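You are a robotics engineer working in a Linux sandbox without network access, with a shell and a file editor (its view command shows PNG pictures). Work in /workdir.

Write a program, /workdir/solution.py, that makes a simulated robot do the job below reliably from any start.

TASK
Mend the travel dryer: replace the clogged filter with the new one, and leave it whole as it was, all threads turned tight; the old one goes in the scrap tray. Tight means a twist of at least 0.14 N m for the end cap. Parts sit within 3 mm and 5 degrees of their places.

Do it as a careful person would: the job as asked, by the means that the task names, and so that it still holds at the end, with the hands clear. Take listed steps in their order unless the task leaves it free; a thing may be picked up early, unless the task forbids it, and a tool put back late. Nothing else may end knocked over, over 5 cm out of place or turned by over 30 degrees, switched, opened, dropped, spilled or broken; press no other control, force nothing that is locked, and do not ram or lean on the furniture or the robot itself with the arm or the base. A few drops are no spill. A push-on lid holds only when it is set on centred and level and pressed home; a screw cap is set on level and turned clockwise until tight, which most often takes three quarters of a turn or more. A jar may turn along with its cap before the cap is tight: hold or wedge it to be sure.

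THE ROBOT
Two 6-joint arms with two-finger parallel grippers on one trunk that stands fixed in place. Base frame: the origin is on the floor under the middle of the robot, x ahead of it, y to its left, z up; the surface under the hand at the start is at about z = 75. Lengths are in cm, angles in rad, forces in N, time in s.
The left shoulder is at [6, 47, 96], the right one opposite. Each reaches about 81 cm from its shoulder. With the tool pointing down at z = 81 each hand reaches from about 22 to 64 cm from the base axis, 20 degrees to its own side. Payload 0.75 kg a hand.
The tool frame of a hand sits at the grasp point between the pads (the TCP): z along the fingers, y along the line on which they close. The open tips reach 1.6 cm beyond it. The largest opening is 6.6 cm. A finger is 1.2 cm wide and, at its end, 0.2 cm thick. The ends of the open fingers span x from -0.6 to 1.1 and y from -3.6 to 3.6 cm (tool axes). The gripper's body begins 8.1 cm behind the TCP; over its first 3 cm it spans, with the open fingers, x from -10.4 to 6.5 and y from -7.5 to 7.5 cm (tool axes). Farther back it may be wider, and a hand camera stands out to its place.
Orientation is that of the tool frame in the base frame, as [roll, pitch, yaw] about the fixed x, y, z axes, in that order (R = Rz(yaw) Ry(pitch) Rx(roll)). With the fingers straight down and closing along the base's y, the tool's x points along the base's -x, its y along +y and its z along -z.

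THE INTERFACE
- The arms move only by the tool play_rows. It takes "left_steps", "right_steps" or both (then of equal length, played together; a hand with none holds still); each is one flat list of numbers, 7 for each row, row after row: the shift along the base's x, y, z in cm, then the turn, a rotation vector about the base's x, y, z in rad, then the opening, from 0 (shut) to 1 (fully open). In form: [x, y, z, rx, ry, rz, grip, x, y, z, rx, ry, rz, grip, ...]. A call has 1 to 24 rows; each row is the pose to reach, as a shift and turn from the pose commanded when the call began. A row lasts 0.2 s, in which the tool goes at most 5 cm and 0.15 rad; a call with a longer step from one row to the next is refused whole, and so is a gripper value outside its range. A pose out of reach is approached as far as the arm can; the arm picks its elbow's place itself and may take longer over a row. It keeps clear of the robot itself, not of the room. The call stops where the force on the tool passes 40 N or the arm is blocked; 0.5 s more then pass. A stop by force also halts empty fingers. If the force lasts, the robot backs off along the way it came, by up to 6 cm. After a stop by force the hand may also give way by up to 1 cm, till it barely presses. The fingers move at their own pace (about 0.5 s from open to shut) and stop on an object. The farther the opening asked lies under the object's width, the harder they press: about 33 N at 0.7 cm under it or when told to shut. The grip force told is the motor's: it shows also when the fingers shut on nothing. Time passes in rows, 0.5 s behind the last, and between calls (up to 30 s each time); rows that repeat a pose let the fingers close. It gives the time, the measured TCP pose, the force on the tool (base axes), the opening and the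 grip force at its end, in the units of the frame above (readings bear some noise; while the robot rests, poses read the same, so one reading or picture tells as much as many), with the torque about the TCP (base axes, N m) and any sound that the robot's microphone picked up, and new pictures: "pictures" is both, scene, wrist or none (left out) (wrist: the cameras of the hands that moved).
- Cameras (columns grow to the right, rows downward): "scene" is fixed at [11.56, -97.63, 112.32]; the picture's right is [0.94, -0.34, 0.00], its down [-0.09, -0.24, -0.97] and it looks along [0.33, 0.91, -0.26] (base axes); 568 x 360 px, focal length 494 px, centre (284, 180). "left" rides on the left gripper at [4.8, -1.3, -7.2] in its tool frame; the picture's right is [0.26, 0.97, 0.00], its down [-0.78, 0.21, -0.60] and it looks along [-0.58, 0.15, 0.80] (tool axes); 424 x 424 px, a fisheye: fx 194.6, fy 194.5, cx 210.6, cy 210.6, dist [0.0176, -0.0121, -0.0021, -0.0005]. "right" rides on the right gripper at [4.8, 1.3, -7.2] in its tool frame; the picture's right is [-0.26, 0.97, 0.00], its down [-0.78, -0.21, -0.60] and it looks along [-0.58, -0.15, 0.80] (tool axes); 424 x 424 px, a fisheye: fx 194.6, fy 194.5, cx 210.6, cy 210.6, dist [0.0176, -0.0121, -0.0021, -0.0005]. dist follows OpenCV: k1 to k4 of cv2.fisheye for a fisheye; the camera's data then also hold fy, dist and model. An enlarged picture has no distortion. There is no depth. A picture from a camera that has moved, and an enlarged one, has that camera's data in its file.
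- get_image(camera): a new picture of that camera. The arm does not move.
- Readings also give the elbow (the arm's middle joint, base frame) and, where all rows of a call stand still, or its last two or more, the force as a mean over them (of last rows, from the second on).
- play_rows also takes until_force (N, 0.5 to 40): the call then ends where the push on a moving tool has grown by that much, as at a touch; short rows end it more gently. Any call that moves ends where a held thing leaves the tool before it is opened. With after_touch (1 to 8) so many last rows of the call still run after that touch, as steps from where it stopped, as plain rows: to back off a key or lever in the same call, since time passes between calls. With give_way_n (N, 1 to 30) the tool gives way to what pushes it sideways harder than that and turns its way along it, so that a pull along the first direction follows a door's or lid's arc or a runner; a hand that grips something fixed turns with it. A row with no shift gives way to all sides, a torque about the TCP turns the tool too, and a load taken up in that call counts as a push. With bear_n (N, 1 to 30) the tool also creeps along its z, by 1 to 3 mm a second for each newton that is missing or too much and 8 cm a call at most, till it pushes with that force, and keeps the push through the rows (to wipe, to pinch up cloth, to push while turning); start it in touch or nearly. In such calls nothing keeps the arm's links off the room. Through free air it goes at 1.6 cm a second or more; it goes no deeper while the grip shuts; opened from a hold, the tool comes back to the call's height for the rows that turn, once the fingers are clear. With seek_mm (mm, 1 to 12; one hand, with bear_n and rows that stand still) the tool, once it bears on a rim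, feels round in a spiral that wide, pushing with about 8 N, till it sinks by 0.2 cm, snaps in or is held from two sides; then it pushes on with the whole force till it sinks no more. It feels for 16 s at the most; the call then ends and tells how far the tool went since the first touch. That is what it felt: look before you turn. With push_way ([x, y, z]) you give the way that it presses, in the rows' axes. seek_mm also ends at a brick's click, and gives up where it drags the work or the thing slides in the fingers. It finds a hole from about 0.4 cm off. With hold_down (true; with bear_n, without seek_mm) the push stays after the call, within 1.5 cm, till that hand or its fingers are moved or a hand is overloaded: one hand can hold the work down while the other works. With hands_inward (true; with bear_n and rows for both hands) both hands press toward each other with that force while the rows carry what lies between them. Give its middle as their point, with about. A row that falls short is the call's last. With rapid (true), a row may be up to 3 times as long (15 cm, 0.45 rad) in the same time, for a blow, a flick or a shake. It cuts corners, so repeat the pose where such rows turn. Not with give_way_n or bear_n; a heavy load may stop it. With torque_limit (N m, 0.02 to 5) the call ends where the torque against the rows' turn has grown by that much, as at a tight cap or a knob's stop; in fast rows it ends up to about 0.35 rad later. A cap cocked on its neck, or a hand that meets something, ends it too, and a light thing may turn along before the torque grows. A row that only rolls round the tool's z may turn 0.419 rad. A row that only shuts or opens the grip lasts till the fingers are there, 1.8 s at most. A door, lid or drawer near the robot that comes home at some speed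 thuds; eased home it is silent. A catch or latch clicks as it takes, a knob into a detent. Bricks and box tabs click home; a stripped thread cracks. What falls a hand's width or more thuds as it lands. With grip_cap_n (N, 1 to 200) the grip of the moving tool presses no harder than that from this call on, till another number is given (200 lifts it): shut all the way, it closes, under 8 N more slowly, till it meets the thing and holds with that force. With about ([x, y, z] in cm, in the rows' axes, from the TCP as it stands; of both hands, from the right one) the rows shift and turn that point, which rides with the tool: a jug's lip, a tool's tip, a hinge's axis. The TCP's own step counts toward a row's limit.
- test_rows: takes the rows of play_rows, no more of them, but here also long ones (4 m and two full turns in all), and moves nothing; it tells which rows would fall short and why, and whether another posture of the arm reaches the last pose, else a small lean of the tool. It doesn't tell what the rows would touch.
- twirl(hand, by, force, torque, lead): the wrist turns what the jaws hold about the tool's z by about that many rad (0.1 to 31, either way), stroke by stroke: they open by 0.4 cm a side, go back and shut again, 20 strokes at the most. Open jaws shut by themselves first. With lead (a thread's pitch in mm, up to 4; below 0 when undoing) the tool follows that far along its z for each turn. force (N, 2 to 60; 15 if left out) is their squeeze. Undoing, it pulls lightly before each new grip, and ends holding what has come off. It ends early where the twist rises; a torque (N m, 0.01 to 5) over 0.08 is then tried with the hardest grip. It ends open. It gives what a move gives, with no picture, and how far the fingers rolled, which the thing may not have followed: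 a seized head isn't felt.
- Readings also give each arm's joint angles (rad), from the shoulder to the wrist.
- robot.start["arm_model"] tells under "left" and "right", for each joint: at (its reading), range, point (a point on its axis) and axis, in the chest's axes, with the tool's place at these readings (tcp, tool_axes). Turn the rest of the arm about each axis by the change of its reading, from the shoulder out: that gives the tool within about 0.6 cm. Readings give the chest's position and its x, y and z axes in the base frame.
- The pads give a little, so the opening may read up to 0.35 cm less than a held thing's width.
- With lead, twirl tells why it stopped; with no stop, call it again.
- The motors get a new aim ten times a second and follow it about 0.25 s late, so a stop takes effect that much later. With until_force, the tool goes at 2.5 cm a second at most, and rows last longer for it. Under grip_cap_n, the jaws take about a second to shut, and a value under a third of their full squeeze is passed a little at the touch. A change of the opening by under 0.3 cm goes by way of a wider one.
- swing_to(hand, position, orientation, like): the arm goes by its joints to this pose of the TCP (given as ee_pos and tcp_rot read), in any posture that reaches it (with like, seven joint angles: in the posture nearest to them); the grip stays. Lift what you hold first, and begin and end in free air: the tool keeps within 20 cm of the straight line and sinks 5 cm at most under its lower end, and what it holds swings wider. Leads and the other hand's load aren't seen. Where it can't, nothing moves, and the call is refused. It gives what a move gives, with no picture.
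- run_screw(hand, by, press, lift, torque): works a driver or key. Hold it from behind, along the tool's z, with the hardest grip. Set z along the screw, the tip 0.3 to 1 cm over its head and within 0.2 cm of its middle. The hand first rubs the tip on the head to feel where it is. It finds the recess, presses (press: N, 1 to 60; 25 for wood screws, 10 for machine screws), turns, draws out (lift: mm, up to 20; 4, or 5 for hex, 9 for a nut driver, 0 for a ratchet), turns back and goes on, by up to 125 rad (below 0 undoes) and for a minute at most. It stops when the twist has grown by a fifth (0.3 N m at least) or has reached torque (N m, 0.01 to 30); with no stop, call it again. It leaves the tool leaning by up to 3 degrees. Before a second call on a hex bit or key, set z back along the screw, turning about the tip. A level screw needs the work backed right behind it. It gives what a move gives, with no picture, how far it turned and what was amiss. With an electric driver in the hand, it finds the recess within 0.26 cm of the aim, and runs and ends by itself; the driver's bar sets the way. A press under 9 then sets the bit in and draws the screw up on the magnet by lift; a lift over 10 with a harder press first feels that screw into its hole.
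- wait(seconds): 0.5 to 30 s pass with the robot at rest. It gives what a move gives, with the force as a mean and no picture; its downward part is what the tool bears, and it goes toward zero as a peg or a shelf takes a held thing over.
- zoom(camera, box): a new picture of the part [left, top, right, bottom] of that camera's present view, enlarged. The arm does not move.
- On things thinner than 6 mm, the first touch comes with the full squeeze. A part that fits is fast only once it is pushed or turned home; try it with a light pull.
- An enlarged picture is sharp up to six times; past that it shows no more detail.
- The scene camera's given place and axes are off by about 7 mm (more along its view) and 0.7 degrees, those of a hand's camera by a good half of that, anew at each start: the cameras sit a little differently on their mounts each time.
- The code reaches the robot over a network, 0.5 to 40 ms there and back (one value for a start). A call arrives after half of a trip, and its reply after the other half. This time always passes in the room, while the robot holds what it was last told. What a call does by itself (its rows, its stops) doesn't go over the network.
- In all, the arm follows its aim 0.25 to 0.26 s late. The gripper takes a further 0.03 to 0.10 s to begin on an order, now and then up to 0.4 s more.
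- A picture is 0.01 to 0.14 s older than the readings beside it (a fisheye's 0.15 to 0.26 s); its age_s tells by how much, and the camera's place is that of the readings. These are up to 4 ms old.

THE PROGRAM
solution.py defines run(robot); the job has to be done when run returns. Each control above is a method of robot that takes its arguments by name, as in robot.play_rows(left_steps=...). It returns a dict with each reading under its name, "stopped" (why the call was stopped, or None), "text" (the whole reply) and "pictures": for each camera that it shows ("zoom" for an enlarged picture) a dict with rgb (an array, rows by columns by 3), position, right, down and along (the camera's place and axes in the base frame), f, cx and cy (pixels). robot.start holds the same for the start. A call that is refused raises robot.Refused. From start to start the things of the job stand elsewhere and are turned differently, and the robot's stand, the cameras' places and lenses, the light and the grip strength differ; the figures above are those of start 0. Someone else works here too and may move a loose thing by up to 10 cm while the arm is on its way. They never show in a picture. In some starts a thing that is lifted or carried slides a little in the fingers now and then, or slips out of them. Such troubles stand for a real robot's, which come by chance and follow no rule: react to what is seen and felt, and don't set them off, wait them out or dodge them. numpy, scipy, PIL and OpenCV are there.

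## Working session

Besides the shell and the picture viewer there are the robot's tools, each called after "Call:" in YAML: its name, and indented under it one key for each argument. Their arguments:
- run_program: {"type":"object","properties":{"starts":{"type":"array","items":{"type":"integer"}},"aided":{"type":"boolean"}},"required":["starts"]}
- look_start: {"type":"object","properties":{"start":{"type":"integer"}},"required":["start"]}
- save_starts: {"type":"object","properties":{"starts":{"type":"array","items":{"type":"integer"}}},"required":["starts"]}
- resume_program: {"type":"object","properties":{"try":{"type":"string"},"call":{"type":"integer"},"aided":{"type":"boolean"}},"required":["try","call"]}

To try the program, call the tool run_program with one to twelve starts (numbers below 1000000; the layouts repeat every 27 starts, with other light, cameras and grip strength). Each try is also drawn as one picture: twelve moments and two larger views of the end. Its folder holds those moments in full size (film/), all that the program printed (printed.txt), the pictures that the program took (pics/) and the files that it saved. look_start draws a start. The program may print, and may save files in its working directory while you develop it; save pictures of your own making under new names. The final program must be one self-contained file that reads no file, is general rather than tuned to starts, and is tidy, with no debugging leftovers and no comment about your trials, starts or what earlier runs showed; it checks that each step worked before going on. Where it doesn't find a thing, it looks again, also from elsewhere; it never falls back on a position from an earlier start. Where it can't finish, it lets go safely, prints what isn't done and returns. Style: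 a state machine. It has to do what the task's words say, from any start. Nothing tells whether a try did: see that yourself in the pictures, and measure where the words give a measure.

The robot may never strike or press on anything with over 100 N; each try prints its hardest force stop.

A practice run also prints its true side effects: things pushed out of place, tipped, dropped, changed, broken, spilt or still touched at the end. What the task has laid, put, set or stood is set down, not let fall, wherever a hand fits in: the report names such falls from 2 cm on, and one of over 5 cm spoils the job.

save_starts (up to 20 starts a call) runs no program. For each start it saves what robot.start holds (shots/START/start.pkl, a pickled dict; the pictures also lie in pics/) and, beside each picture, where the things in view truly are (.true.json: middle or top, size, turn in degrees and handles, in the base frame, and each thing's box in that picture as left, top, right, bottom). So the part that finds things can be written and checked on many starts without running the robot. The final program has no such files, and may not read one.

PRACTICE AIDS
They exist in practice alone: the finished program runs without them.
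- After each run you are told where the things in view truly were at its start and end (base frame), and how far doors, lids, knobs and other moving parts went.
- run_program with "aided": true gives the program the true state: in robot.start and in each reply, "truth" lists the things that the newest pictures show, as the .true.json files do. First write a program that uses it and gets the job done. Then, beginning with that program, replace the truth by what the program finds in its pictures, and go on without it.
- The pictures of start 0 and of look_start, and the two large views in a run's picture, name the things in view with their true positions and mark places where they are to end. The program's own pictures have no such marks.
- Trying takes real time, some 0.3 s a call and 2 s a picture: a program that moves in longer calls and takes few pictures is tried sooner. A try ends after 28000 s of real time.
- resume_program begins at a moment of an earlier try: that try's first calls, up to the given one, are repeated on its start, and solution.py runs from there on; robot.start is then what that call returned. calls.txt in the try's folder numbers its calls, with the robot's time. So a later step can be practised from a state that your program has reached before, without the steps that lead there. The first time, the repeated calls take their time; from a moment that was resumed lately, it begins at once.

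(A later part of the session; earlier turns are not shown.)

```bash
cd /workdir && cat src/h_moves.py src/i_job.py src/dbg.py
```

```text
class Worker(Bench):
    """The moves that the job is made of."""

    PITCH = 0.3
    STROKE = 2.85
    TIGHT = 0.14
    WRIST_FRICTION = 0.14

    def __init__(self, robot):
        super().__init__(robot)
        self.holding, self.way_back = False, []
        self.neck_height, self.level_at_neck = TABLE + DRYER.height, LEVEL

    def hold_poses(self, rotation_in_handle):
        """The right hand's poses far from the handle, near it and on it."""
        frame = turn(UP * self.handle_yaw)
        rotation, above = frame @ rotation_in_handle, frame @ np.cross([1, 0, 0], -rotation_in_handle[:, 1])
        grip = self.neck + frame @ [11.3, 0, -DRYER.HANDLE_DEPTH] + 0.3 * above
        return [(grip + back * frame[:, 0] + up * above, rotation) for back, up in ((7, 9), (2, 6), (0, 0))]

    def hold_grip(self):
        """A grip on the handle that the right arm reaches, and the arm's posture in front of it."""
        hand = self.right
        for lean, roll in ((1.15, 0), (1.15, 0.3), (1.15, -0.3), (1.1, 0.55), (1.1, -0.55), (1.0, 0.8), (1.0, -0.8)):
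            grip = turn([roll, 0, 0]) @ pointing(math.pi, lean)
            poses = self.hold_poses(grip)
            postures = [hand.posture(*poses[0], wrist)
                        for wrist in ((0, -0.8), (1.2, -0.8), (-1.2, -0.8), (1.2, 1), (-1.2, 1))]
            postures = [angles for angles in postures if angles is not None and abs(angles[5]) < 2.4]
            if postures and all(hand.stretch(*pose) < hand.WRIST_REACH for pose in poses):
                return grip, min(postures, key=lambda angles: norm(angles - hand.angles))
        raise Trouble("the handle is out of the right hand's reach")

    def sight_dryer(self, hand, across, gain=1.0):
        """Looks where the dryer stands as this hand has it, and levels the hand by it."""
        fit = hand.see_dryer(self.neck, self.handle_yaw, across, (0, -0.15, 0.15) if across > 2 else (0,))
        if not fit:
            raise Trouble(f"the dryer is not in front of the {hand.side} hand")
        self.neck, self.handle_yaw = hand.level_by(fit, gain), bearing(fit.rotation[:, 0])

    def hold(self):
        """The right hand takes the handle's end, well away from the switch."""
        hand = self.right
        if self.holding:
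            return
        if self.left.position[1] < self.neck[1] + 13:
            self.rest(self.left)
        self.rest(hand)
        grip, posture = self.hold_grip()
        hand.swing_to(*self.hold_poses(grip)[0], posture)
        self.way_back = self.hold_poses(grip)[:1]
        for step, across in enumerate((3.0, 1.0)):
            hand.move(*self.hold_poses(grip)[step], within=0.6)
            self.sight_dryer(hand, across, 0.5 if step else 1.0)
        self.way_back = self.hold_poses(grip)[1::-1]
        hand.move(*self.hold_poses(grip)[2], within=0.15, pace=1.0, tries=3)
        hand.set_opening(0, grip_cap_n=200)
        self.holding, self.neck = True, at_height(self.neck, self.neck_height)
        if not 2.7 < hand.opening < 3.7:
            raise Trouble("the right hand did not get hold of the handle")

    def release(self):
        hand = self.right
        if self.way_back:
            hand.set_opening(FULL_OPENING)
            self.holding = False
            while self.way_back:
                hand.move(*self.way_back.pop(0), within=1.0, pace=1.5)
            hand.swing_to(hand.rest_position, TOOL_DOWN, hand.posture(hand.rest_position, TOOL_DOWN))

    def come_over(self, hand, part, top):
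        """Brings the open hand over a part; returns the grip's rotation."""
        rotation, room = self.grip_rotation(hand, part, top)
        if room < 1.0 and self.holding and top[2] < TABLE + 8:
            self.rest(hand)
            self.release()
            rotation, _ = self.grip_rotation(hand, part, top)
        self.travel(hand, hand.grip_position(part, top, rotation) + (part.bite + 4.5) * UP, rotation)
        return rotation

    def over_dryer(self, hand, part):
        """Brings the open hand over the dryer's topmost part; returns its top and the grip's rotation."""
        rotation, fit = self.come_over(hand, part, self.neck + part.seat * UP), None
        if hand is self.right:
            self.sight_dryer(hand, 3.0)
            fit = hand.see(part, self.neck + part.seat * UP, 0.9, 0.08)
        fit = fit or hand.find(part, self.neck + part.seat * UP, 4.0)
        if not fit:
            raise Trouble(f"the {part.name} is not where it was")
        top = hand.level_by(fit)
        self.neck = at_height(top, self.neck_height)
        return top, rotation

    def grip_on_dryer(self, hand, part, showing):
        top = hand.close_in(showing, *self.over_dryer(hand, showing))
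        self.neck = top - part.seat * UP
        hand.clasp(part, top)

    def lift_from_table(self, part):
        hand = self.left
        for look_round in (part not in self.on_table, True, True):
            if look_round:
                self.find_part(part)
            rotation = self.come_over(hand, part, self.on_table[part])
            fit = hand.find(part, self.on_table[part], 4.0)
            if fit:
                break
        else:
            raise Trouble(f"the {part.name} is not where it was seen")
        top = self.on_table[part] = hand.level_by(fit)
        hand.clasp(part, hand.close_in(part, top, rotation))
        del self.on_table[part]
        hand.glide(hand.position + 3.5 * UP, rotation, pace=1.0, settle=1)

    def set_down(self, hand, foot):
        """Stands the load on a surface; returns where its top is then."""
        rotation = self.setting_rotation(hand, foot)
        self.travel(hand, *hand.pose_for_load(foot + 4.0 * UP, rotation))
        hand.check_load()
        hand.move(*hand.pose_for_load(foot + 1.3 * UP, rotation), within=0.4, pace=1.0)
        hand.bear_down(4)
        top = hand.load_pose()[0]
        hand.let_go()
        return top

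    def park(self):
        part = self.left.load
        self.on_table[part] = self.set_down(self.left, self.free_spot())

    def look_at_neck(self, showing=None, across=0.8):
        """Sees the left hand's load and the neck in one picture; returns the way from the neck to the load's foot."""
        hand = self.left
        corners = np.vstack([hand.load.corners_at(*hand.load_pose()), COLLAR.corners_at(self.neck)])
        picture = hand.picture_of(corners, across - 0.5)
        if not (hand.check_load(picture, showing) or hand.check_load(None, showing)):
            raise Trouble(f"the {hand.load.name} does not lie in the fingers as it should")
        fit = measure(picture, COLLAR, self.neck, LEVEL, across, (2, 2, 0.02, 1e-4, 1e-4, 1e-4), hand.covers(), 0)
        if fit.share < COLLAR.sure:
            raise Trouble("the dryer's neck is not to be seen")
        self.neck = at_height(fit.position, self.neck_height)
        return hand.load_foot() - self.neck

    def line_up(self, height, within):
        """Brings the load's foot onto the dryer's axis, this high over the neck."""
        hand = self.left
        for _ in range(4):
            hand.glide(*hand.pose_for_load(self.neck + height * UP, TOOL_DOWN), pace=0.8)
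            if norm(self.look_at_neck()[:2]) < within:
                return

    def put_on_dryer(self, beneath, showing):
        """Sets the left hand's load on the dryer, whose topmost part is `beneath`."""
        hand, part = self.left, self.left.load
        self.hold()
        self.travel(hand, *hand.pose_for_load(self.neck + [-1.5, 0, beneath.seat + 3.0], TOOL_DOWN))
        hand.correction = self.level_at_neck
        self.look_at_neck(across=3.0)
        self.line_up(beneath.seat + 1.2, 0.2 if beneath.seat > part.entry else 0.8)
        for _ in range(4):
            self.line_up(part.entry + 0.4, 0.11)
            hand.glide(*hand.pose_for_load(self.neck + (part.entry - 0.8) * UP, TOOL_DOWN), pace=0.15)
            if self.look_at_neck(showing)[2] < part.entry - 0.15 and degrees_between(hand.load_pose()[1][:, 2], UP) < 5:
                hand.bear_down(5)
                return
            hand.glide(hand.position + UP, hand.rotation, pace=0.4)
        raise Trouble(f"the {part.name} does not go into its place")

    def sits_right(self, part):
        """Looks whether the topmost part sits level and all the way down."""
        fit = self.left.see(part, self.neck + part.seat * UP, tilt=0.15)
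        return fit and degrees_between(fit.axis, UP) < 4.5 and fit.position[2] - self.neck_height - part.seat < 0.3

    def take_cap(self, top, angle):
        """Grips the cap on the dryer with the wrist rolled to this angle."""
        hand = self.left
        hand.roll_to(angle)
        hand.clasp(CAP, hand.close_in(CAP, top, hand.upright()))

    def turn_cap(self, by, **options):
        """Turns the held cap counterclockwise, following its thread; False if the turn was stopped."""
        hand = self.left
        position, rotation = hand.position, hand.upright()
        for angle in np.linspace(0, by, math.ceil(abs(by) / 1.45) + 1)[1:]:
            rise = self.PITCH * angle / (2 * math.pi)
            if hand.glide(position + rise * UP, turn(angle * UP) @ rotation, settle=1, **options)["stopped"]:
                return False
        return True

    def cap_is_tight(self):
        """Turns on by a few degrees and feels whether the cap stands a twist well over the one asked for."""
        for _ in range(4):
            self.left.play([np.r_[0, 0, 0, -0.03 * UP]] * 3)
            if self.left.reading("torque")[2] > 2 * self.TIGHT + self.WRIST_FRICTION:
                return True
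        return False

    def cap_comes_off(self):
        """Lifts the cap a little and looks whether the dryer stays behind."""
        hand, start = self.left, self.left.position
        hand.glide(start + 1.0 * UP, hand.rotation, pace=0.2)
        picture = hand.picture_of(COLLAR.corners_at(self.neck), 0.8)
        fit = measure(picture, COLLAR, self.neck + 0.3 * UP, LEVEL, 0.8, (1, 1, 1, 1e-4, 1e-4, 1e-4), hand.covers())
        if fit.share > COLLAR.sure and hand.load_pose()[0][2] - fit.position[2] > CAP.seat + 1.1:
            return True
        hand.glide(start, hand.rotation, pace=0.2)
        return False


class Job(Worker):
    """The state machine. Each state does one step, checks it, and names the next."""

    MOST_TROUBLES = 8

    def __init__(self, robot):
        super().__init__(robot)
        self.scrapped = False

    def prepare(self):
        self.calibrate(self.right)
        self.rest(self.right)
        self.calibrate(self.left)
        return self.take_stock

    def take_stock(self):
        """Looks how far the dryer is taken apart, and goes on from there."""
        self.find_dryer()
        if self.left.load:
            self.park()
        if self.right.load:
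            return self.scrap_old_filter
        if not self.scrapped and NEW_FILTER not in self.on_table:
            self.find_part(NEW_FILTER)
        topmost = self.topmost()
        if topmost is None:
            raise Trouble("something lies askew on the dryer")
        if self.scrapped:
            return {BORE: self.insert_new_filter, SEATED_FILTER: self.put_cage_back,
                    CAGE: self.put_cap_back, CAP: self.tighten_cap}[topmost]
        return {CAP: self.unscrew_cap, CAGE: self.remove_cage, SEATED_FILTER: self.remove_old_filter}[topmost]

    def unscrew_cap(self):
        hand = self.left
        self.hold()
        top, _ = self.over_dryer(hand, CAP)
        for stroke in range(1, 7):
            self.take_cap(top, -self.STROKE)
            self.turn_cap(2 * self.STROKE)
            top = hand.load_pose()[0]
            if stroke >= 3 and self.cap_comes_off():
                hand.glide(hand.position + 3.5 * UP, hand.rotation, pace=0.5)
                hand.roll_to(0.9)
                self.park()
                return self.put_cap_back if self.scrapped else self.remove_cage
            hand.let_go()
        raise Trouble("the end cap does not come off")

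    def remove_cage(self):
        hand = self.left
        self.hold()
        self.grip_on_dryer(hand, CAGE, CAGE)
        self.neck_height, self.level_at_neck = self.neck[2], hand.correction
        hand.glide(hand.position + 3.3 * UP, hand.rotation, pace=0.4)
        self.park()
        return self.remove_old_filter

    def remove_old_filter(self):
        hand = self.right
        self.rest(self.left)
        self.release()
        self.find_tray()
        self.grip_on_dryer(hand, OLD_FILTER, SEATED_FILTER)
        hand.glide(hand.position + 3.3 * UP, hand.rotation, pace=0.4)
        hand.check_load()
        return self.scrap_old_filter

    def scrap_old_filter(self):
        hand = self.right
        self.travel(hand, *hand.pose_for_load(self.tray + 9.0 * UP, self.setting_rotation(hand, self.tray)))
        if not self.see_tray(hand.eye.look()):
            self.find_tray()
        top = self.set_down(hand, self.tray)
        hand.see(OLD_FILTER, top)
        self.scrapped = True
        self.rest(hand)
        return self.insert_new_filter

    def insert_new_filter(self):
        self.lift_from_table(NEW_FILTER)
        self.put_on_dryer(BORE, SEATED_FILTER)
        self.left.let_go()
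        if not self.sits_right(SEATED_FILTER):
            raise Trouble("the new filter does not sit right")
        return self.put_cage_back

    def put_cage_back(self):
        self.lift_from_table(CAGE)
        self.put_on_dryer(SEATED_FILTER, CAGE)
        self.left.let_go()
        if not self.sits_right(CAGE):
            raise Trouble("the mesh cage does not sit right")
        return self.put_cap_back

    def put_cap_back(self):
        self.lift_from_table(CAP)
        self.put_on_dryer(CAGE, CAP)
        return self.tighten_cap

    def tighten_cap(self):
        hand = self.left
        self.hold()
        top = None if hand.load else self.over_dryer(hand, CAP)[0]
        for _ in range(6):
            if not hand.load:
                self.take_cap(top, self.STROKE)
            stopped = not self.turn_cap(-hand.angles[5] - self.STROKE, torque_limit=self.TIGHT)
            tight, top = stopped and self.cap_is_tight(), hand.load_pose()[0]
            hand.let_go()
            if tight:
                hand.roll_to(0.9)
                return self.finish if self.sits_right(CAP) else self.unscrew_cap
        raise Trouble("the end cap does not get tight")

    def finish(self):
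        self.rest(self.left)
        self.release()

    def recover(self):
        """Takes the hands away from the work; a part that is in its place on the dryer stays there."""
        for hand in (self.left, self.right):
            if hand is self.right and self.way_back:
                self.release()
            elif not hand.load:
                hand.set_opening(FULL_OPENING)
            elif apart(hand.load_foot(), self.neck) < 1.0 and hand.load_foot()[2] < self.neck[2] + hand.load.entry - 0.15:
                hand.let_go()
            hand.glide(hand.position + 5.0 * UP, hand.rotation, pace=0.8)
            self.rest(hand)
        return self.take_stock

    def work(self):
        state, troubles = self.prepare, 0
        while state and troubles < self.MOST_TROUBLES:
            try:
                state = state()
            except Trouble as trouble:
                print("Trouble:", trouble)
                state, troubles = self.recover, troubles + 1


def run(robot):
    Job(robot).work()




import pickle, traceback, time as _time
np.set_printoptions(precision=2, suppress=True, linewidth=200)
LOG, FITS, LINKS, REAL = [], [], [], []
_call = Link.call
import builtins
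LINES = []
def print(*a):
    line = " ".join(str(x) for x in a); LINES.append(line)
    if not line.startswith(" ") and " #" not in line[:24]: builtins.print(f"#{len(LOG)}", line[-400:])
def _said(reply):
    return " | ".join(l for l in reply["text"].split("\n") if l and not l.startswith(("left_", "right_", "chest", "time", "left joints", "right joints")))
def _logged(self, control, **kw):
    if not LINKS: LINKS.append(self)
    t0 = _time.time(); out = _call(self, control, **kw); REAL.append((control, _time.time() - t0, self.readings["time"]))
    LOG.append((len(LOG) + 1, control, kw, {k: v for k, v in self.readings.items() if k not in ("pictures", "arm_model")}))
    opts = {k: v for k, v in kw.items() if not k.endswith("_steps")}
    if control == "swing_to" or (control == "play_rows" and (opts or out["stopped"] or "sound" in out["text"] or "microphone" in out["text"])):
        s = kw.get("hand") or ("left" if "left_steps" in kw else "right"); r = self.readings
        print(f"    #{len(LOG)} t={r['time']:.0f} {s[0]} {opts if control == 'play_rows' else control} p={np.array(r[s + '_ee_pos'])} F={r[s + '_force']} T={r[s + '_torque']} w={r[s + '_gripper_width']} gf={r[s + '_gripper_force']} j6={r[s + '_joint angles'][6]} {_said(out)[:330]}")
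    return out
Link.call = _logged
def truth(name):
    for t in LINKS[0].readings.get("truth", []):
        if t["name"] == name and "centre" in t: return t
_measure = measure
def measure(picture, thing, position, rotation, across, trust, covers=(), deep=None):
    fit = _measure(picture, thing, position, rotation, across, trust, covers, deep)
    t = truth({"dryer": "cordless travel dryer", "empty neck": "cordless travel dryer", "dryer's neck": "cordless travel dryer", "filter in the neck": "new filter"}.get(thing.name, thing.name))
    extra = f"true {t['centre']} y{t['yaw']:.0f} t{t['tilt']}" if t else ""
    print(f"  #{len(LOG)} see {thing.name}: {fit.position} d={fit.position - position} tilt={np.degrees(fit.axis[:2]).round(1)} share={fit.share:.2f}" + (f" yaw={math.degrees(bearing(fit.rotation[:, 0])):.0f}" if thing is DRYER else ""), extra)
    ok, jpg = cv2.imencode(".png", np.asarray(picture.data["rgb"], np.uint8))
    FITS.append(dict(n=len(LOG), png=jpg, data={k: v for k, v in picture.data.items() if k != "rgb"}, place=picture.place, axes=picture.axes, thing=thing.name,
                     args=(position, rotation, across, trust, list(covers), deep), fit=(fit.position, fit.rotation, fit.share), truth=t))
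    return fit
def _trace(cls, name, show=None):
    f = getattr(cls, name)
    def g(self, *a, **k):
        print(f"{name} #{len(LOG)} t={LINKS[0].readings['time'] if LINKS else 0:.0f}", *[getattr(x, "name", getattr(x, "side", "")) for x in a if hasattr(x, "name") or hasattr(x, "side")])
        if show is None and isinstance(self, Job): STATES.append((len(LOG), name, _snapshot(self)))
        return f(self, *a, **k)
    g.__name__ = name; g.__doc__ = f.__doc__
    setattr(cls, name, g)
STATES = []
def _plain(v):
    if isinstance(v, Thing): return ("thing", v.name)
    if isinstance(v, dict): return {_plain(k): _plain(x) for k, x in v.items()}
    if isinstance(v, list): return [_plain(x) for x in v]
    return v
def _back(v):
    if isinstance(v, tuple) and len(v) == 2 and isinstance(v[0], str) and v[0] == "thing": return {t.name: t for t in (CAP, CAGE, OLD_FILTER, NEW_FILTER, BORE, SEATED_FILTER)}[v[1]]
    if isinstance(v, dict): return {_back(k): _back(x) for k, x in v.items()}
    if isinstance(v, list): return [_back(x) for x in v]
    return v
def _snapshot(job):
    pick = lambda o, skip: _plain({k: v for k, v in vars(o).items() if k not in skip and not callable(v)})
    return copy.deepcopy(dict(job=pick(job, ("link", "left", "right")), **{h.side: (pick(h, ("link", "eye")), h.eye.place, h.eye.axes) for h in (job.left, job.right)}))
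for _n in ("prepare", "take_stock", "unscrew_cap", "remove_cage", "remove_old_filter", "recover", "scrap_old_filter", "insert_new_filter", "put_cage_back", "put_cap_back", "tighten_cap", "finish"): _trace(Job, _n)
for _n in ("hold", "release", "park", "take_cap", "find_dryer", "find_part", "find_tray", "put_on_dryer"): _trace(Job, _n, 1)
_level = Hand.level_by
def _level_by(self, fit, gain=1.0):
    out = _level(self, fit, gain)
    if gain == 1: print("    lean", self.side, np.degrees(turn_vector(self.correction)).round(1), out)
    return out
Hand.level_by = _level_by
_cal = Eye.calibrate
def _calibrate(self):
    ok = _cal(self); print("  calibrate", self.arm.side, ok, self.place); return ok
Eye.calibrate = _calibrate
_check = Hand.check_load
def _check_load(self, *a):
    ok = _check(self, *a); print("    load", ok, self.load_position, np.degrees(self.load_rotation[:2, 2]).round(1), self.opening); return ok
Hand.check_load = _check_load
_neck = Job.look_at_neck
def _look_at_neck(self, *a, **k):
    out = _neck(self, *a, **k); print("    off", out, np.degrees(self.left.load_pose()[1][:2, 2]).round(1), "F", self.left.reading("force")); return out
Job.look_at_neck = _look_at_neck
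Job.MOST_TROUBLES = 4
_play = Arm.play
def _played(self, rows, **o):
    out = _play(self, rows, **o)
    if len(rows) == 3 and rows[0][5] == -0.03: print("    twist", self.reading("torque"), self.angles[5])
    return out
Arm.play = _played
RESUME = None
def run(robot):
    try:
        if RESUME:
            folder, state = RESUME; d = pickle.load(open(f"/workdir/runs/{folder}/log.pkl", "rb"))
            now = dict(robot.start); robot.start = d["start"]; job = Job(robot); job.link.readings.update(now); LINKS.append(job.link)
            snap = [s for n, name, s in d["states"] if name == state][0]; vars(job).update(_back(snap["job"]))
            for h in (job.left, job.right): vars(h).update(_back(snap[h.side][0])); h.eye.place, h.eye.axes = snap[h.side][1:]
            experiment(job, state)
        else:
            Job(robot).work()
    except Exception:
        print(traceback.format_exc()[-900:])
    print("cpu", round(_time.process_time()), "calls", len(LOG))
    open("debug.txt", "w").write("\n".join(LINES))
    pickle.dump(dict(log=LOG, fits=FITS, real=REAL, states=STATES, start=robot.start), open("log.pkl", "wb"))
def experiment(job, state):
    state = getattr(job, state)
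    while state: state = state()
```

```bash
cd /workdir && cat tools/calls.py && cat tools/fits.py && sed -n 1,200p runs/024_start21/debug.txt | cut -c1-210 | head -110
```

```text
#!/usr/bin/env python3
"""calls.py run first last : readings after each call"""
import sys,pickle,glob,numpy as np
np.set_printoptions(precision=2,suppress=True,linewidth=220)
run=sys.argv[1].replace('s','_start'); d=pickle.load(open(f'/workdir/runs/{run}/log.pkl','rb'))
for n,c,kw,r in d['log']:
    if int(sys.argv[2])<=n<=int(sys.argv[3]) and c not in('zoom','get_image'):
        s=kw.get('hand') or ('left' if 'left_steps' in kw else 'right'); rows=np.array(kw.get(s+'_steps',[0]*7)).reshape(-1,7); o='right' if s=='left' else 'left'
        said=" | ".join(l for l in r['text'].split('\n') if l and not l.startswith(('left_','right_','chest','time','left j','right j')))
        print(n,f"t{r['time']:.0f}",s[0],len(rows),rows[-1][[0,1,2,5]],np.array(r[s+'_ee_pos']),'F',np.array(r[s+'_force']),'T',r[s+'_torque'][2],'w',r[s+'_gripper_width'],'j6',r[s+'_joint angles'][6],*(['oF',r[o+'_force'],np.array(r[o+'_ee_pos'])] if '-o' in sys.argv else []),*([np.array(r[s+'_joint angles'])] if '-j' in sys.argv else []),said[:140])
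#!/usr/bin/env python3
"""fits.py cols size run:n[.k] ... [-r] [-f]: draws logged fits (call number n, k-th fit of it; default the best); -r raw; -f refit"""
exec(open('/workdir/tools/dev.py').read())
THINGS={t.name:t for t in globals().values() if isinstance(t,Thing)}
_L={}
def loadlog(run):
    if run not in _L: _L[run]=pickle.load(open(sorted(glob.glob(f'/workdir/runs/{run}/log.pkl') or glob.glob(f'/workdir/runs/{run}*/log.pkl'))[0],'rb'))
    return _L[run]
def loadfits(run): return loadlog(run)['fits']
def pic_of(f):
    d=dict(f['data']); d['rgb']=cv2.imdecode(f['png'],1); return Picture(d,f['place'],f['axes'])
def pick(spec):
    run,n=spec.split(':'); run=run.replace('s','_start') if '_' not in run else run
    near=min((f['n'] for f in loadfits(run)),key=lambda m:abs(m-int(n.split('.')[0])))
    fs=[f for f in loadfits(run) if f['n']==near]
    return fs[int(n.split('.')[1])] if '.' in n else max(fs,key=lambda f:f['fit'][2])
if __name__=='__main__':
    a=sys.argv[1:]; raw='-r' in a; refit='-f' in a; a=[x for x in a if x[0]!='-']
    cols=int(a[0]); size=int(a[1]); ims=[]; lab=[]
    for spec in a[2:]:
        f=pick(spec); p=pic_of(f); th=THINGS[f['thing']]; pos,rot,sh=f['fit']
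        if refit:
            r=measure(p,th,*f['args']); pos,rot,sh=r.position,r.rotation,r.share
        e=uncovered(p,th.edges(p,pos,rot),*f['args'][4])
        ims.append(draw(p,[] if raw else [e],size/p.rgb.shape[1])); lab.append(f"{spec} {f['thing']} {sh:.2f} {np.degrees(rot[:2,2]).round(1)}")
    sheet(ims,cols,labels=lab)
prepare #0 t=0
  calibrate right True [ 4.97  1.21 -7.26]
  calibrate left True [ 5.11 -1.18 -7.41]
take_stock #7 t=8
find_dryer #7 t=8
  #10 see dryer: [32.15  8.97 91.56] d=[ 0.15 -1.03 -0.24] tilt=[-1.  -3.8] share=0.72 yaw=-118 true [30.1, 4.1, 83.4] y-116 t0
  #10 see dryer: [31.75  9.32 93.35] d=[-0.94 -0.2   1.55] tilt=[-0.7 -3. ] share=0.44 yaw=-123 true [30.1, 4.1, 83.4] y-116 t0
  #10 see dryer: [31.79  9.43 91.3 ] d=[ 0.55 -0.93 -0.5 ] tilt=[-2.2 -1. ] share=0.59 yaw=-116 true [30.1, 4.1, 83.4] y-116 t0
  #10 see dryer: [31.67  9.35 93.58] d=[-1.63  0.43  1.78] tilt=[-1. -3.] share=0.42 yaw=-142 true [30.1, 4.1, 83.4] y-116 t0
  #10 see dryer: [31.78  9.32 93.32] d=[ 1.37 -1.26  1.52] tilt=[-0.6 -2.9] share=0.47 yaw=-100 true [30.1, 4.1, 83.4] y-116 t0
find_part #10 t=11 new filter
  #13 see new filter: [27.   23.3  77.24] d=[-0.06 -0.14 -0.76] tilt=[ 1.  -2.5] share=0.68 true [27.1, 21.3, 76.5] y-159 t0
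  #16 see end cap: [32.58  8.31 93.6 ] d=[ 0.52  0.01 -0.6 ] tilt=[-0.7 -2.8] share=0.90 true [31.8, 7.6, 92.5] y-116 t0
unscrew_cap #16 t=25
hold #16 t=25
    #18 t=31 r swing_to p=[24.23 -7.99 96.05] F=[1.6, 0.6, 3.9] T=[-0.06, 0.11, 0.04] w=6.63 gf=0.0 j6=-0.148 
  #19 see dryer: [32.93  6.91 89.36] d=[ 0.35 -1.4  -2.44] tilt=[0.8 3.4] share=0.69 yaw=-117 true [30.1, 4.1, 83.4] y-116 t0
  #19 see dryer: [32.78  6.66 89.43] d=[-0.44 -1.26 -2.37] tilt=[1.2 3.6] share=0.48 yaw=-124 true [30.1, 4.1, 83.4] y-116 t0
  #19 see dryer: [32.94  7.   89.34] d=[ 1.05 -1.61 -2.46] tilt=[1.  2.9] share=0.47 yaw=-113 true [30.1, 4.1, 83.4] y-116 t0
    lean right [ 3.4 -0.8  0. ] [33.01  7.28 90.36]
  #22 see dryer: [31.78  7.81 90.6 ] d=[-1.23  0.53  0.23] tilt=[ 1.1 -0.1] share=0.55 yaw=-115 true [30.1, 4.1, 83.4] y-116 t0
    #25 t=46 r {'grip_cap_n': 200} p=[27.01 -2.33 86.14] F=[0.3, -2.0, 0.4] T=[-0.14, 0.13, 0.07] w=2.99 gf=32.9 j6=-0.007 
  #28 see end cap: [32.63  8.39 93.67] d=[ 0.24 -0.01 -0.53] tilt=[-0.7 -3. ] share=0.90 true [31.8, 7.6, 92.5] y-117 t0
    lean left [-3.   0.7  0. ] [32.56  8.06 93.64]
take_cap #28 t=49
  #31 see end cap: [32.25  8.21 93.67] d=[-0.31  0.14  0.03] tilt=[0.3 0.4] share=0.90 true [31.8, 7.6, 92.5] y-117 t0
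  #33 see end cap: [32.23  8.22 93.7 ] d=[-0.03  0.01  0.03] tilt=[0.1 0.1] share=0.90 true [31.8, 7.6, 92.5] y-117 t0
  #35 see end cap: [32.21  8.24 93.73] d=[-0.02  0.01  0.03] tilt=[-0.   0.1] share=0.90 true [31.8, 7.6, 92.5] y-117 t0
    #36 t=62 l {'grip_cap_n': 24} p=[32.23  8.27 93.24] F=[1.9, -2.6, 1.6] T=[0.11, 0.02, 0.08] w=5.72 gf=20.0 j6=-2.815 
take_cap #42 t=81
  #45 see end cap: [32.14  8.34 93.97] d=[ 0.    0.01 -0.1 ] tilt=[-0.1 -0.1] share=0.84 true [31.8, 7.7, 92.8] y-149 t0
  #47 see end cap: [32.17  8.4  94.02] d=[0.04 0.06 0.05] tilt=[0. 0.] share=0.82 true [31.8, 7.7, 92.8] y-149 t0
  #49 see end cap: [32.16  8.4  94.03] d=[-0.01 -0.    0.01] tilt=[0.1 0.1] share=0.82 true [31.8, 7.7, 92.8] y-149 t0
    #50 t=94 l {'grip_cap_n': 24} p=[32.17  8.46 93.2 ] F=[3.5, -3.7, 2.5] T=[0.18, 0.11, -0.06] w=5.82 gf=19.3 j6=-2.85 
take_cap #56 t=113
  #59 see end cap: [32.15  8.38 94.2 ] d=[-0.14 -0.1  -0.05] tilt=[0.1 0.1] share=0.90 true [31.8, 7.8, 93.0] y178 t0
  #61 see end cap: [32.17  8.44 94.29] d=[0.02 0.06 0.09] tilt=[0.  0.1] share=0.90 true [31.8, 7.8, 93.0] y178 t0
  #63 see end cap: [32.18  8.41 94.28] d=[ 0.01 -0.02 -0.01] tilt=[0. 0.] share=0.90 true [31.8, 7.8, 93.0] y178 t0
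    #64 t=126 l {'grip_cap_n': 24} p=[32.2   8.43 93.53] F=[-3.3, 2.9, 0.0] T=[0.0, -0.08, 0.03] w=5.71 gf=21.5 j6=-2.834 
    #67 t=137 l {} p=[30.22  7.29 93.7 ] F=[-2.6, 2.7, -0.9] T=[-0.04, -0.05, 0.08] w=0.0 gf=0.0 j6=1.288 stopped in row 15 (left hand): the held thing left the tool; the commanded pose is now the measured one
Trouble: the end cap slipped out of the left hand
recover #67 t=137
release #70 t=144
    #74 t=153 r swing_to p=[ 29.77 -31.9  105.97] F=[-0.8, -0.1, -4.4] T=[0.08, -0.05, 0.11] w=6.58 gf=0.1 j6=0.574 
take_stock #76 t=157
find_dryer #76 t=157
  #79 see dryer: [33.87  7.45 90.59] d=[ 0.87 -0.55 -1.21] tilt=[-0.8 -2. ] share=0.70 yaw=-120 true [31.4, 3.7, 83.4] y-119 t0
  #79 see dryer: [33.58  7.75 92.05] d=[-0.11  0.23  0.25] tilt=[-0.5 -1.3] share=0.65 yaw=-120 true [31.4, 3.7, 83.4] y-119 t0
  #79 see dryer: [33.36  7.61 91.65] d=[ 1.13 -0.75 -0.15] tilt=[-0.7 -1.2] share=0.62 yaw=-119 true [31.4, 3.7, 83.4] y-119 t0
  #79 see dryer: [33.14  8.21 94.15] d=[-1.16  1.29  2.35] tilt=[-0.  -0.4] share=0.42 yaw=-145 true [31.4, 3.7, 83.4] y-119 t0
  #79 see dryer: [33.17  8.22 94.14] d=[ 1.76 -0.36  2.34] tilt=[ 0.  -0.3] share=0.43 yaw=-104 true [31.4, 3.7, 83.4] y-119 t0
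  #82 see end cap: [34.06  7.65 94.3 ] d=[0.27 0.03 0.1 ] tilt=[-0.2 -0.3] share=0.83 true [33.3, 7.2, 93.1] y-60 t0
unscrew_cap #82 t=168
hold #82 t=168
    #84 t=174 r swing_to p=[25.12 -8.43 96.05] F=[1.3, -0.5, 3.8] T=[-0.06, 0.09, 0.02] w=6.58 gf=0.2 j6=-0.269 
  #85 see dryer: [34.21  6.9  90.46] d=[ 0.15 -0.75 -1.34] tilt=[ 0.  -0.5] share=0.74 yaw=-118 true [31.4, 3.7, 83.4] y-119 t0
  #85 see dryer: [34.01  6.56 90.54] d=[-0.67 -0.67 -1.26] tilt=[-0.  -0.2] share=0.49 yaw=-126 true [31.4, 3.7, 83.4] y-119 t0
  #85 see dryer: [34.23  6.95 90.44] d=[ 0.85 -1.01 -1.36] tilt=[ 0.1 -0.4] share=0.52 yaw=-114 true [31.4, 3.7, 83.4] y-119 t0
    lean right [ 2.8 -1.3  0. ] [34.21  6.85 90.33]
  #88 see dryer: [33.2   7.56 90.54] d=[-1.01  0.71  0.21] tilt=[0.7 0.2] share=0.65 yaw=-117 true [31.4, 3.7, 83.4] y-119 t0
    #92 t=190 r {'grip_cap_n': 200} p=[28.05 -2.3  86.35] F=[-0.4, 1.0, -0.5] T=[0.28, -0.19, -0.09] w=2.95 gf=33.6 j6=-0.019 
  #95 see end cap: [34.05  7.67 94.32] d=[0.26 0.11 0.12] tilt=[-0.1 -0.3] share=0.83 true [33.3, 7.2, 93.1] y-60 t0
    lean left [-2.9  0.6 -0. ] [34.03  7.65 94.32]
take_cap #95 t=193
  #98 see end cap: [33.71  7.74 94.29] d=[-0.33  0.09 -0.03] tilt=[0.2 0.4] share=0.84 true [33.3, 7.2, 93.1] y-60 t0
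  #100 see end cap: [33.69  7.73 94.25] d=[-0.02 -0.02 -0.04] tilt=[0.  0.1] share=0.83 true [33.3, 7.2, 93.1] y-60 t0
  #102 see end cap: [33.67  7.79 94.31] d=[-0.02  0.05  0.06] tilt=[ 0.1 -0.1] share=0.83 true [33.3, 7.2, 93.1] y-60 t0
  #104 see end cap: [33.66  7.79 94.33] d=[-0.01  0.    0.02] tilt=[ 0.  -0.1] share=0.84 true [33.3, 7.2, 93.1] y-60 t0
  #106 see end cap: [33.68  7.82 94.34] d=[0.02 0.03 0.02] tilt=[ 0. -0.] share=0.84 true [33.3, 7.2, 93.1] y-60 t0
    #107 t=209 l {'grip_cap_n': 24} p=[33.72  7.81 93.66] F=[0.1, 1.5, 0.3] T=[0.05, -0.1, -0.05] w=5.82 gf=19.5 j6=-2.838 
Trouble: the end cap slipped out of the left hand
recover #109 t=217
release #113 t=226
    #117 t=234 r swing_to p=[ 29.73 -31.91 106.  ] F=[0.2, 0.8, -4.1] T=[0.05, -0.03, 0.1] w=6.59 gf=0.0 j6=0.567 
take_stock #119 t=238
find_dryer #119 t=238
  #122 see dryer: [34.09  7.42 91.6 ] d=[ 1.09 -0.58 -0.2 ] tilt=[-0.5 -1.3] share=0.60 yaw=-121 true [32.0, 3.6, 83.4] y-121 t0
  #122 see dryer: [33.91  8.04 94.15] d=[0.15 0.42 2.35] tilt=[ 0.1 -0.3] share=0.64 yaw=-122 true [32.0, 3.6, 83.4] y-121 t0
  #122 see dryer: [33.92  8.03 94.11] d=[ 1.73 -0.22  2.31] tilt=[ 0.1 -0.3] share=0.46 yaw=-106 true [32.0, 3.6, 83.4] y-121 t0
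  #122 see dryer: [34.21  7.61 92.22] d=[-0.22  0.5   0.42] tilt=[-1.6 -1.3] share=0.64 yaw=-122 true [32.0, 3.6, 83.4] y-121 t0
  #122 see dryer: [33.92  8.04 94.11] d=[ 2.57 -0.32  2.31] tilt=[ 0.1 -0.3] share=0.43 yaw=-95 true [32.0, 3.6, 83.4] y-121 t0
  #125 see end cap: [34.74  7.42 94.31] d=[0.25 0.13 0.11] tilt=[-0.2 -0.4] share=0.89 true [34.0, 6.9, 93.1] y32 t0
unscrew_cap #125 t=249
hold #125 t=249
    #127 t=256 r swing_to p=[25.11 -8.18 96.11] F=[3.6, -0.7, 2.7] T=[-0.05, 0.11, 0.02] w=6.59 gf=0.0 j6=-0.421 
  #128 see dryer: [34.55  6.81 90.29] d=[-0.18 -0.61 -1.51] tilt=[-0.  0.] share=0.72 yaw=-119 true [32.0, 3.6, 83.4] y-121 t0
  #128 see dryer: [34.39  6.53 90.37] d=[-0.95 -0.44 -1.43] tilt=[-0.1  0.1] share=0.48 yaw=-128 true [32.0, 3.6, 83.4] y-121 t0
  #128 see dryer: [34.58  6.86 90.28] d=[ 0.51 -0.91 -1.52] tilt=[0.1 0.1] share=0.63 yaw=-119 true [32.0, 3.6, 83.4] y-121 t0
    lean right [ 2.9 -1.7  0. ] [34.55  6.81 90.3 ]
  #131 see dryer: [33.71  7.41 90.45] d=[-0.84  0.6   0.16] tilt=[0.4 0.4] share=0.71 yaw=-119 true [32.0, 3.6, 83.4] y-121 t0
    #135 t=272 r {'grip_cap_n': 200} p=[28.3  -2.4  86.13] F=[2.2, 2.2, -0.3] T=[-0.16, 0.04, 0.07] w=2.97 gf=32.8 j6=-0.044 
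  #138 see end cap: [34.71  7.47 94.3 ] d=[0.32 0.05 0.1 ] tilt=[-0.1 -0.4] share=0.83 true [34.0, 7.0, 93.1] y31 t0
    lean left [-2.9  0.6 -0. ] [34.7   7.42 94.29]
take_cap #138 t=275
  #141 see end cap: [34.35  7.53 94.33] d=[-0.35  0.1   0.04] tilt=[0.2 0.4] share=0.83 true [34.0, 6.9, 93.1] y31 t0
  #143 see end cap: [34.33  7.53 94.33] d=[-0.03 -0.01 -0.  ] tilt=[0.1 0.1] share=0.83 true [34.0, 6.9, 93.1] y31 t0
  #145 see end cap: [34.34  7.53 94.34] d=[ 0.   -0.    0.01] tilt=[-0.   0.2] share=0.83 true [34.0, 6.9, 93.1] y31 t0
  #147 see end cap: [34.3   7.54 94.34] d=[-0.03  0.02  0.  ] tilt=[0.1 0.1] share=0.82 true [34.0, 6.9, 93.1] y31 t0
  #149 see end cap: [34.34  7.56 94.34] d=[ 0.03  0.01 -0.  ] tilt=[-0.   0.1] share=0.82 true [33.9, 6.9, 93.1] y31 t0
    #150 t=292 l {'grip_cap_n': 24} p=[34.36  7.53 93.43] F=[6.7, -9.0, 0.4] T=[0.13, 0.04, -0.05] w=5.8 gf=19.1 j6=-2.841 
Trouble: the end cap slipped out of the left hand
recover #151 t=296
release #155 t=307
    #159 t=315 r swing_to p=[ 29.78 -31.87 106.01] F=[0.7, 0.8, -4.0] T=[0.11, -0.05, 0.11] w=6.59 gf=0.0 j6=0.572 
take_stock #161 t=319
find_dryer #161 t=319
  #164 see dryer: [34.15  8.52 91.54] d=[ 1.15 -0.48 -0.26] tilt=[-0.5 -0.9] share=0.62 yaw=-121 true [32.1, 4.7, 83.4] y-121 t0
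  #164 see dryer: [34.61  8.44 90.59] d=[ 0.85 -0.17 -1.21] tilt=[ 1.1 -1. ] share=0.64 yaw=-121 true [32.1, 4.7, 83.4] y-121 t0
  #164 see dryer: [34.07  9.09 94.27] d=[ 1.88 -0.16  2.47] tilt=[ 0.6 -0.1] share=0.41 yaw=-106 true [32.1, 4.7, 83.4] y-121 t0
  #164 see dryer: [34.64  8.39 90.17] d=[ 0.2   0.28 -1.63] tilt=[2.2 3.3] share=0.70 yaw=-123 true [32.1, 4.7, 83.4] y-121 t0
```

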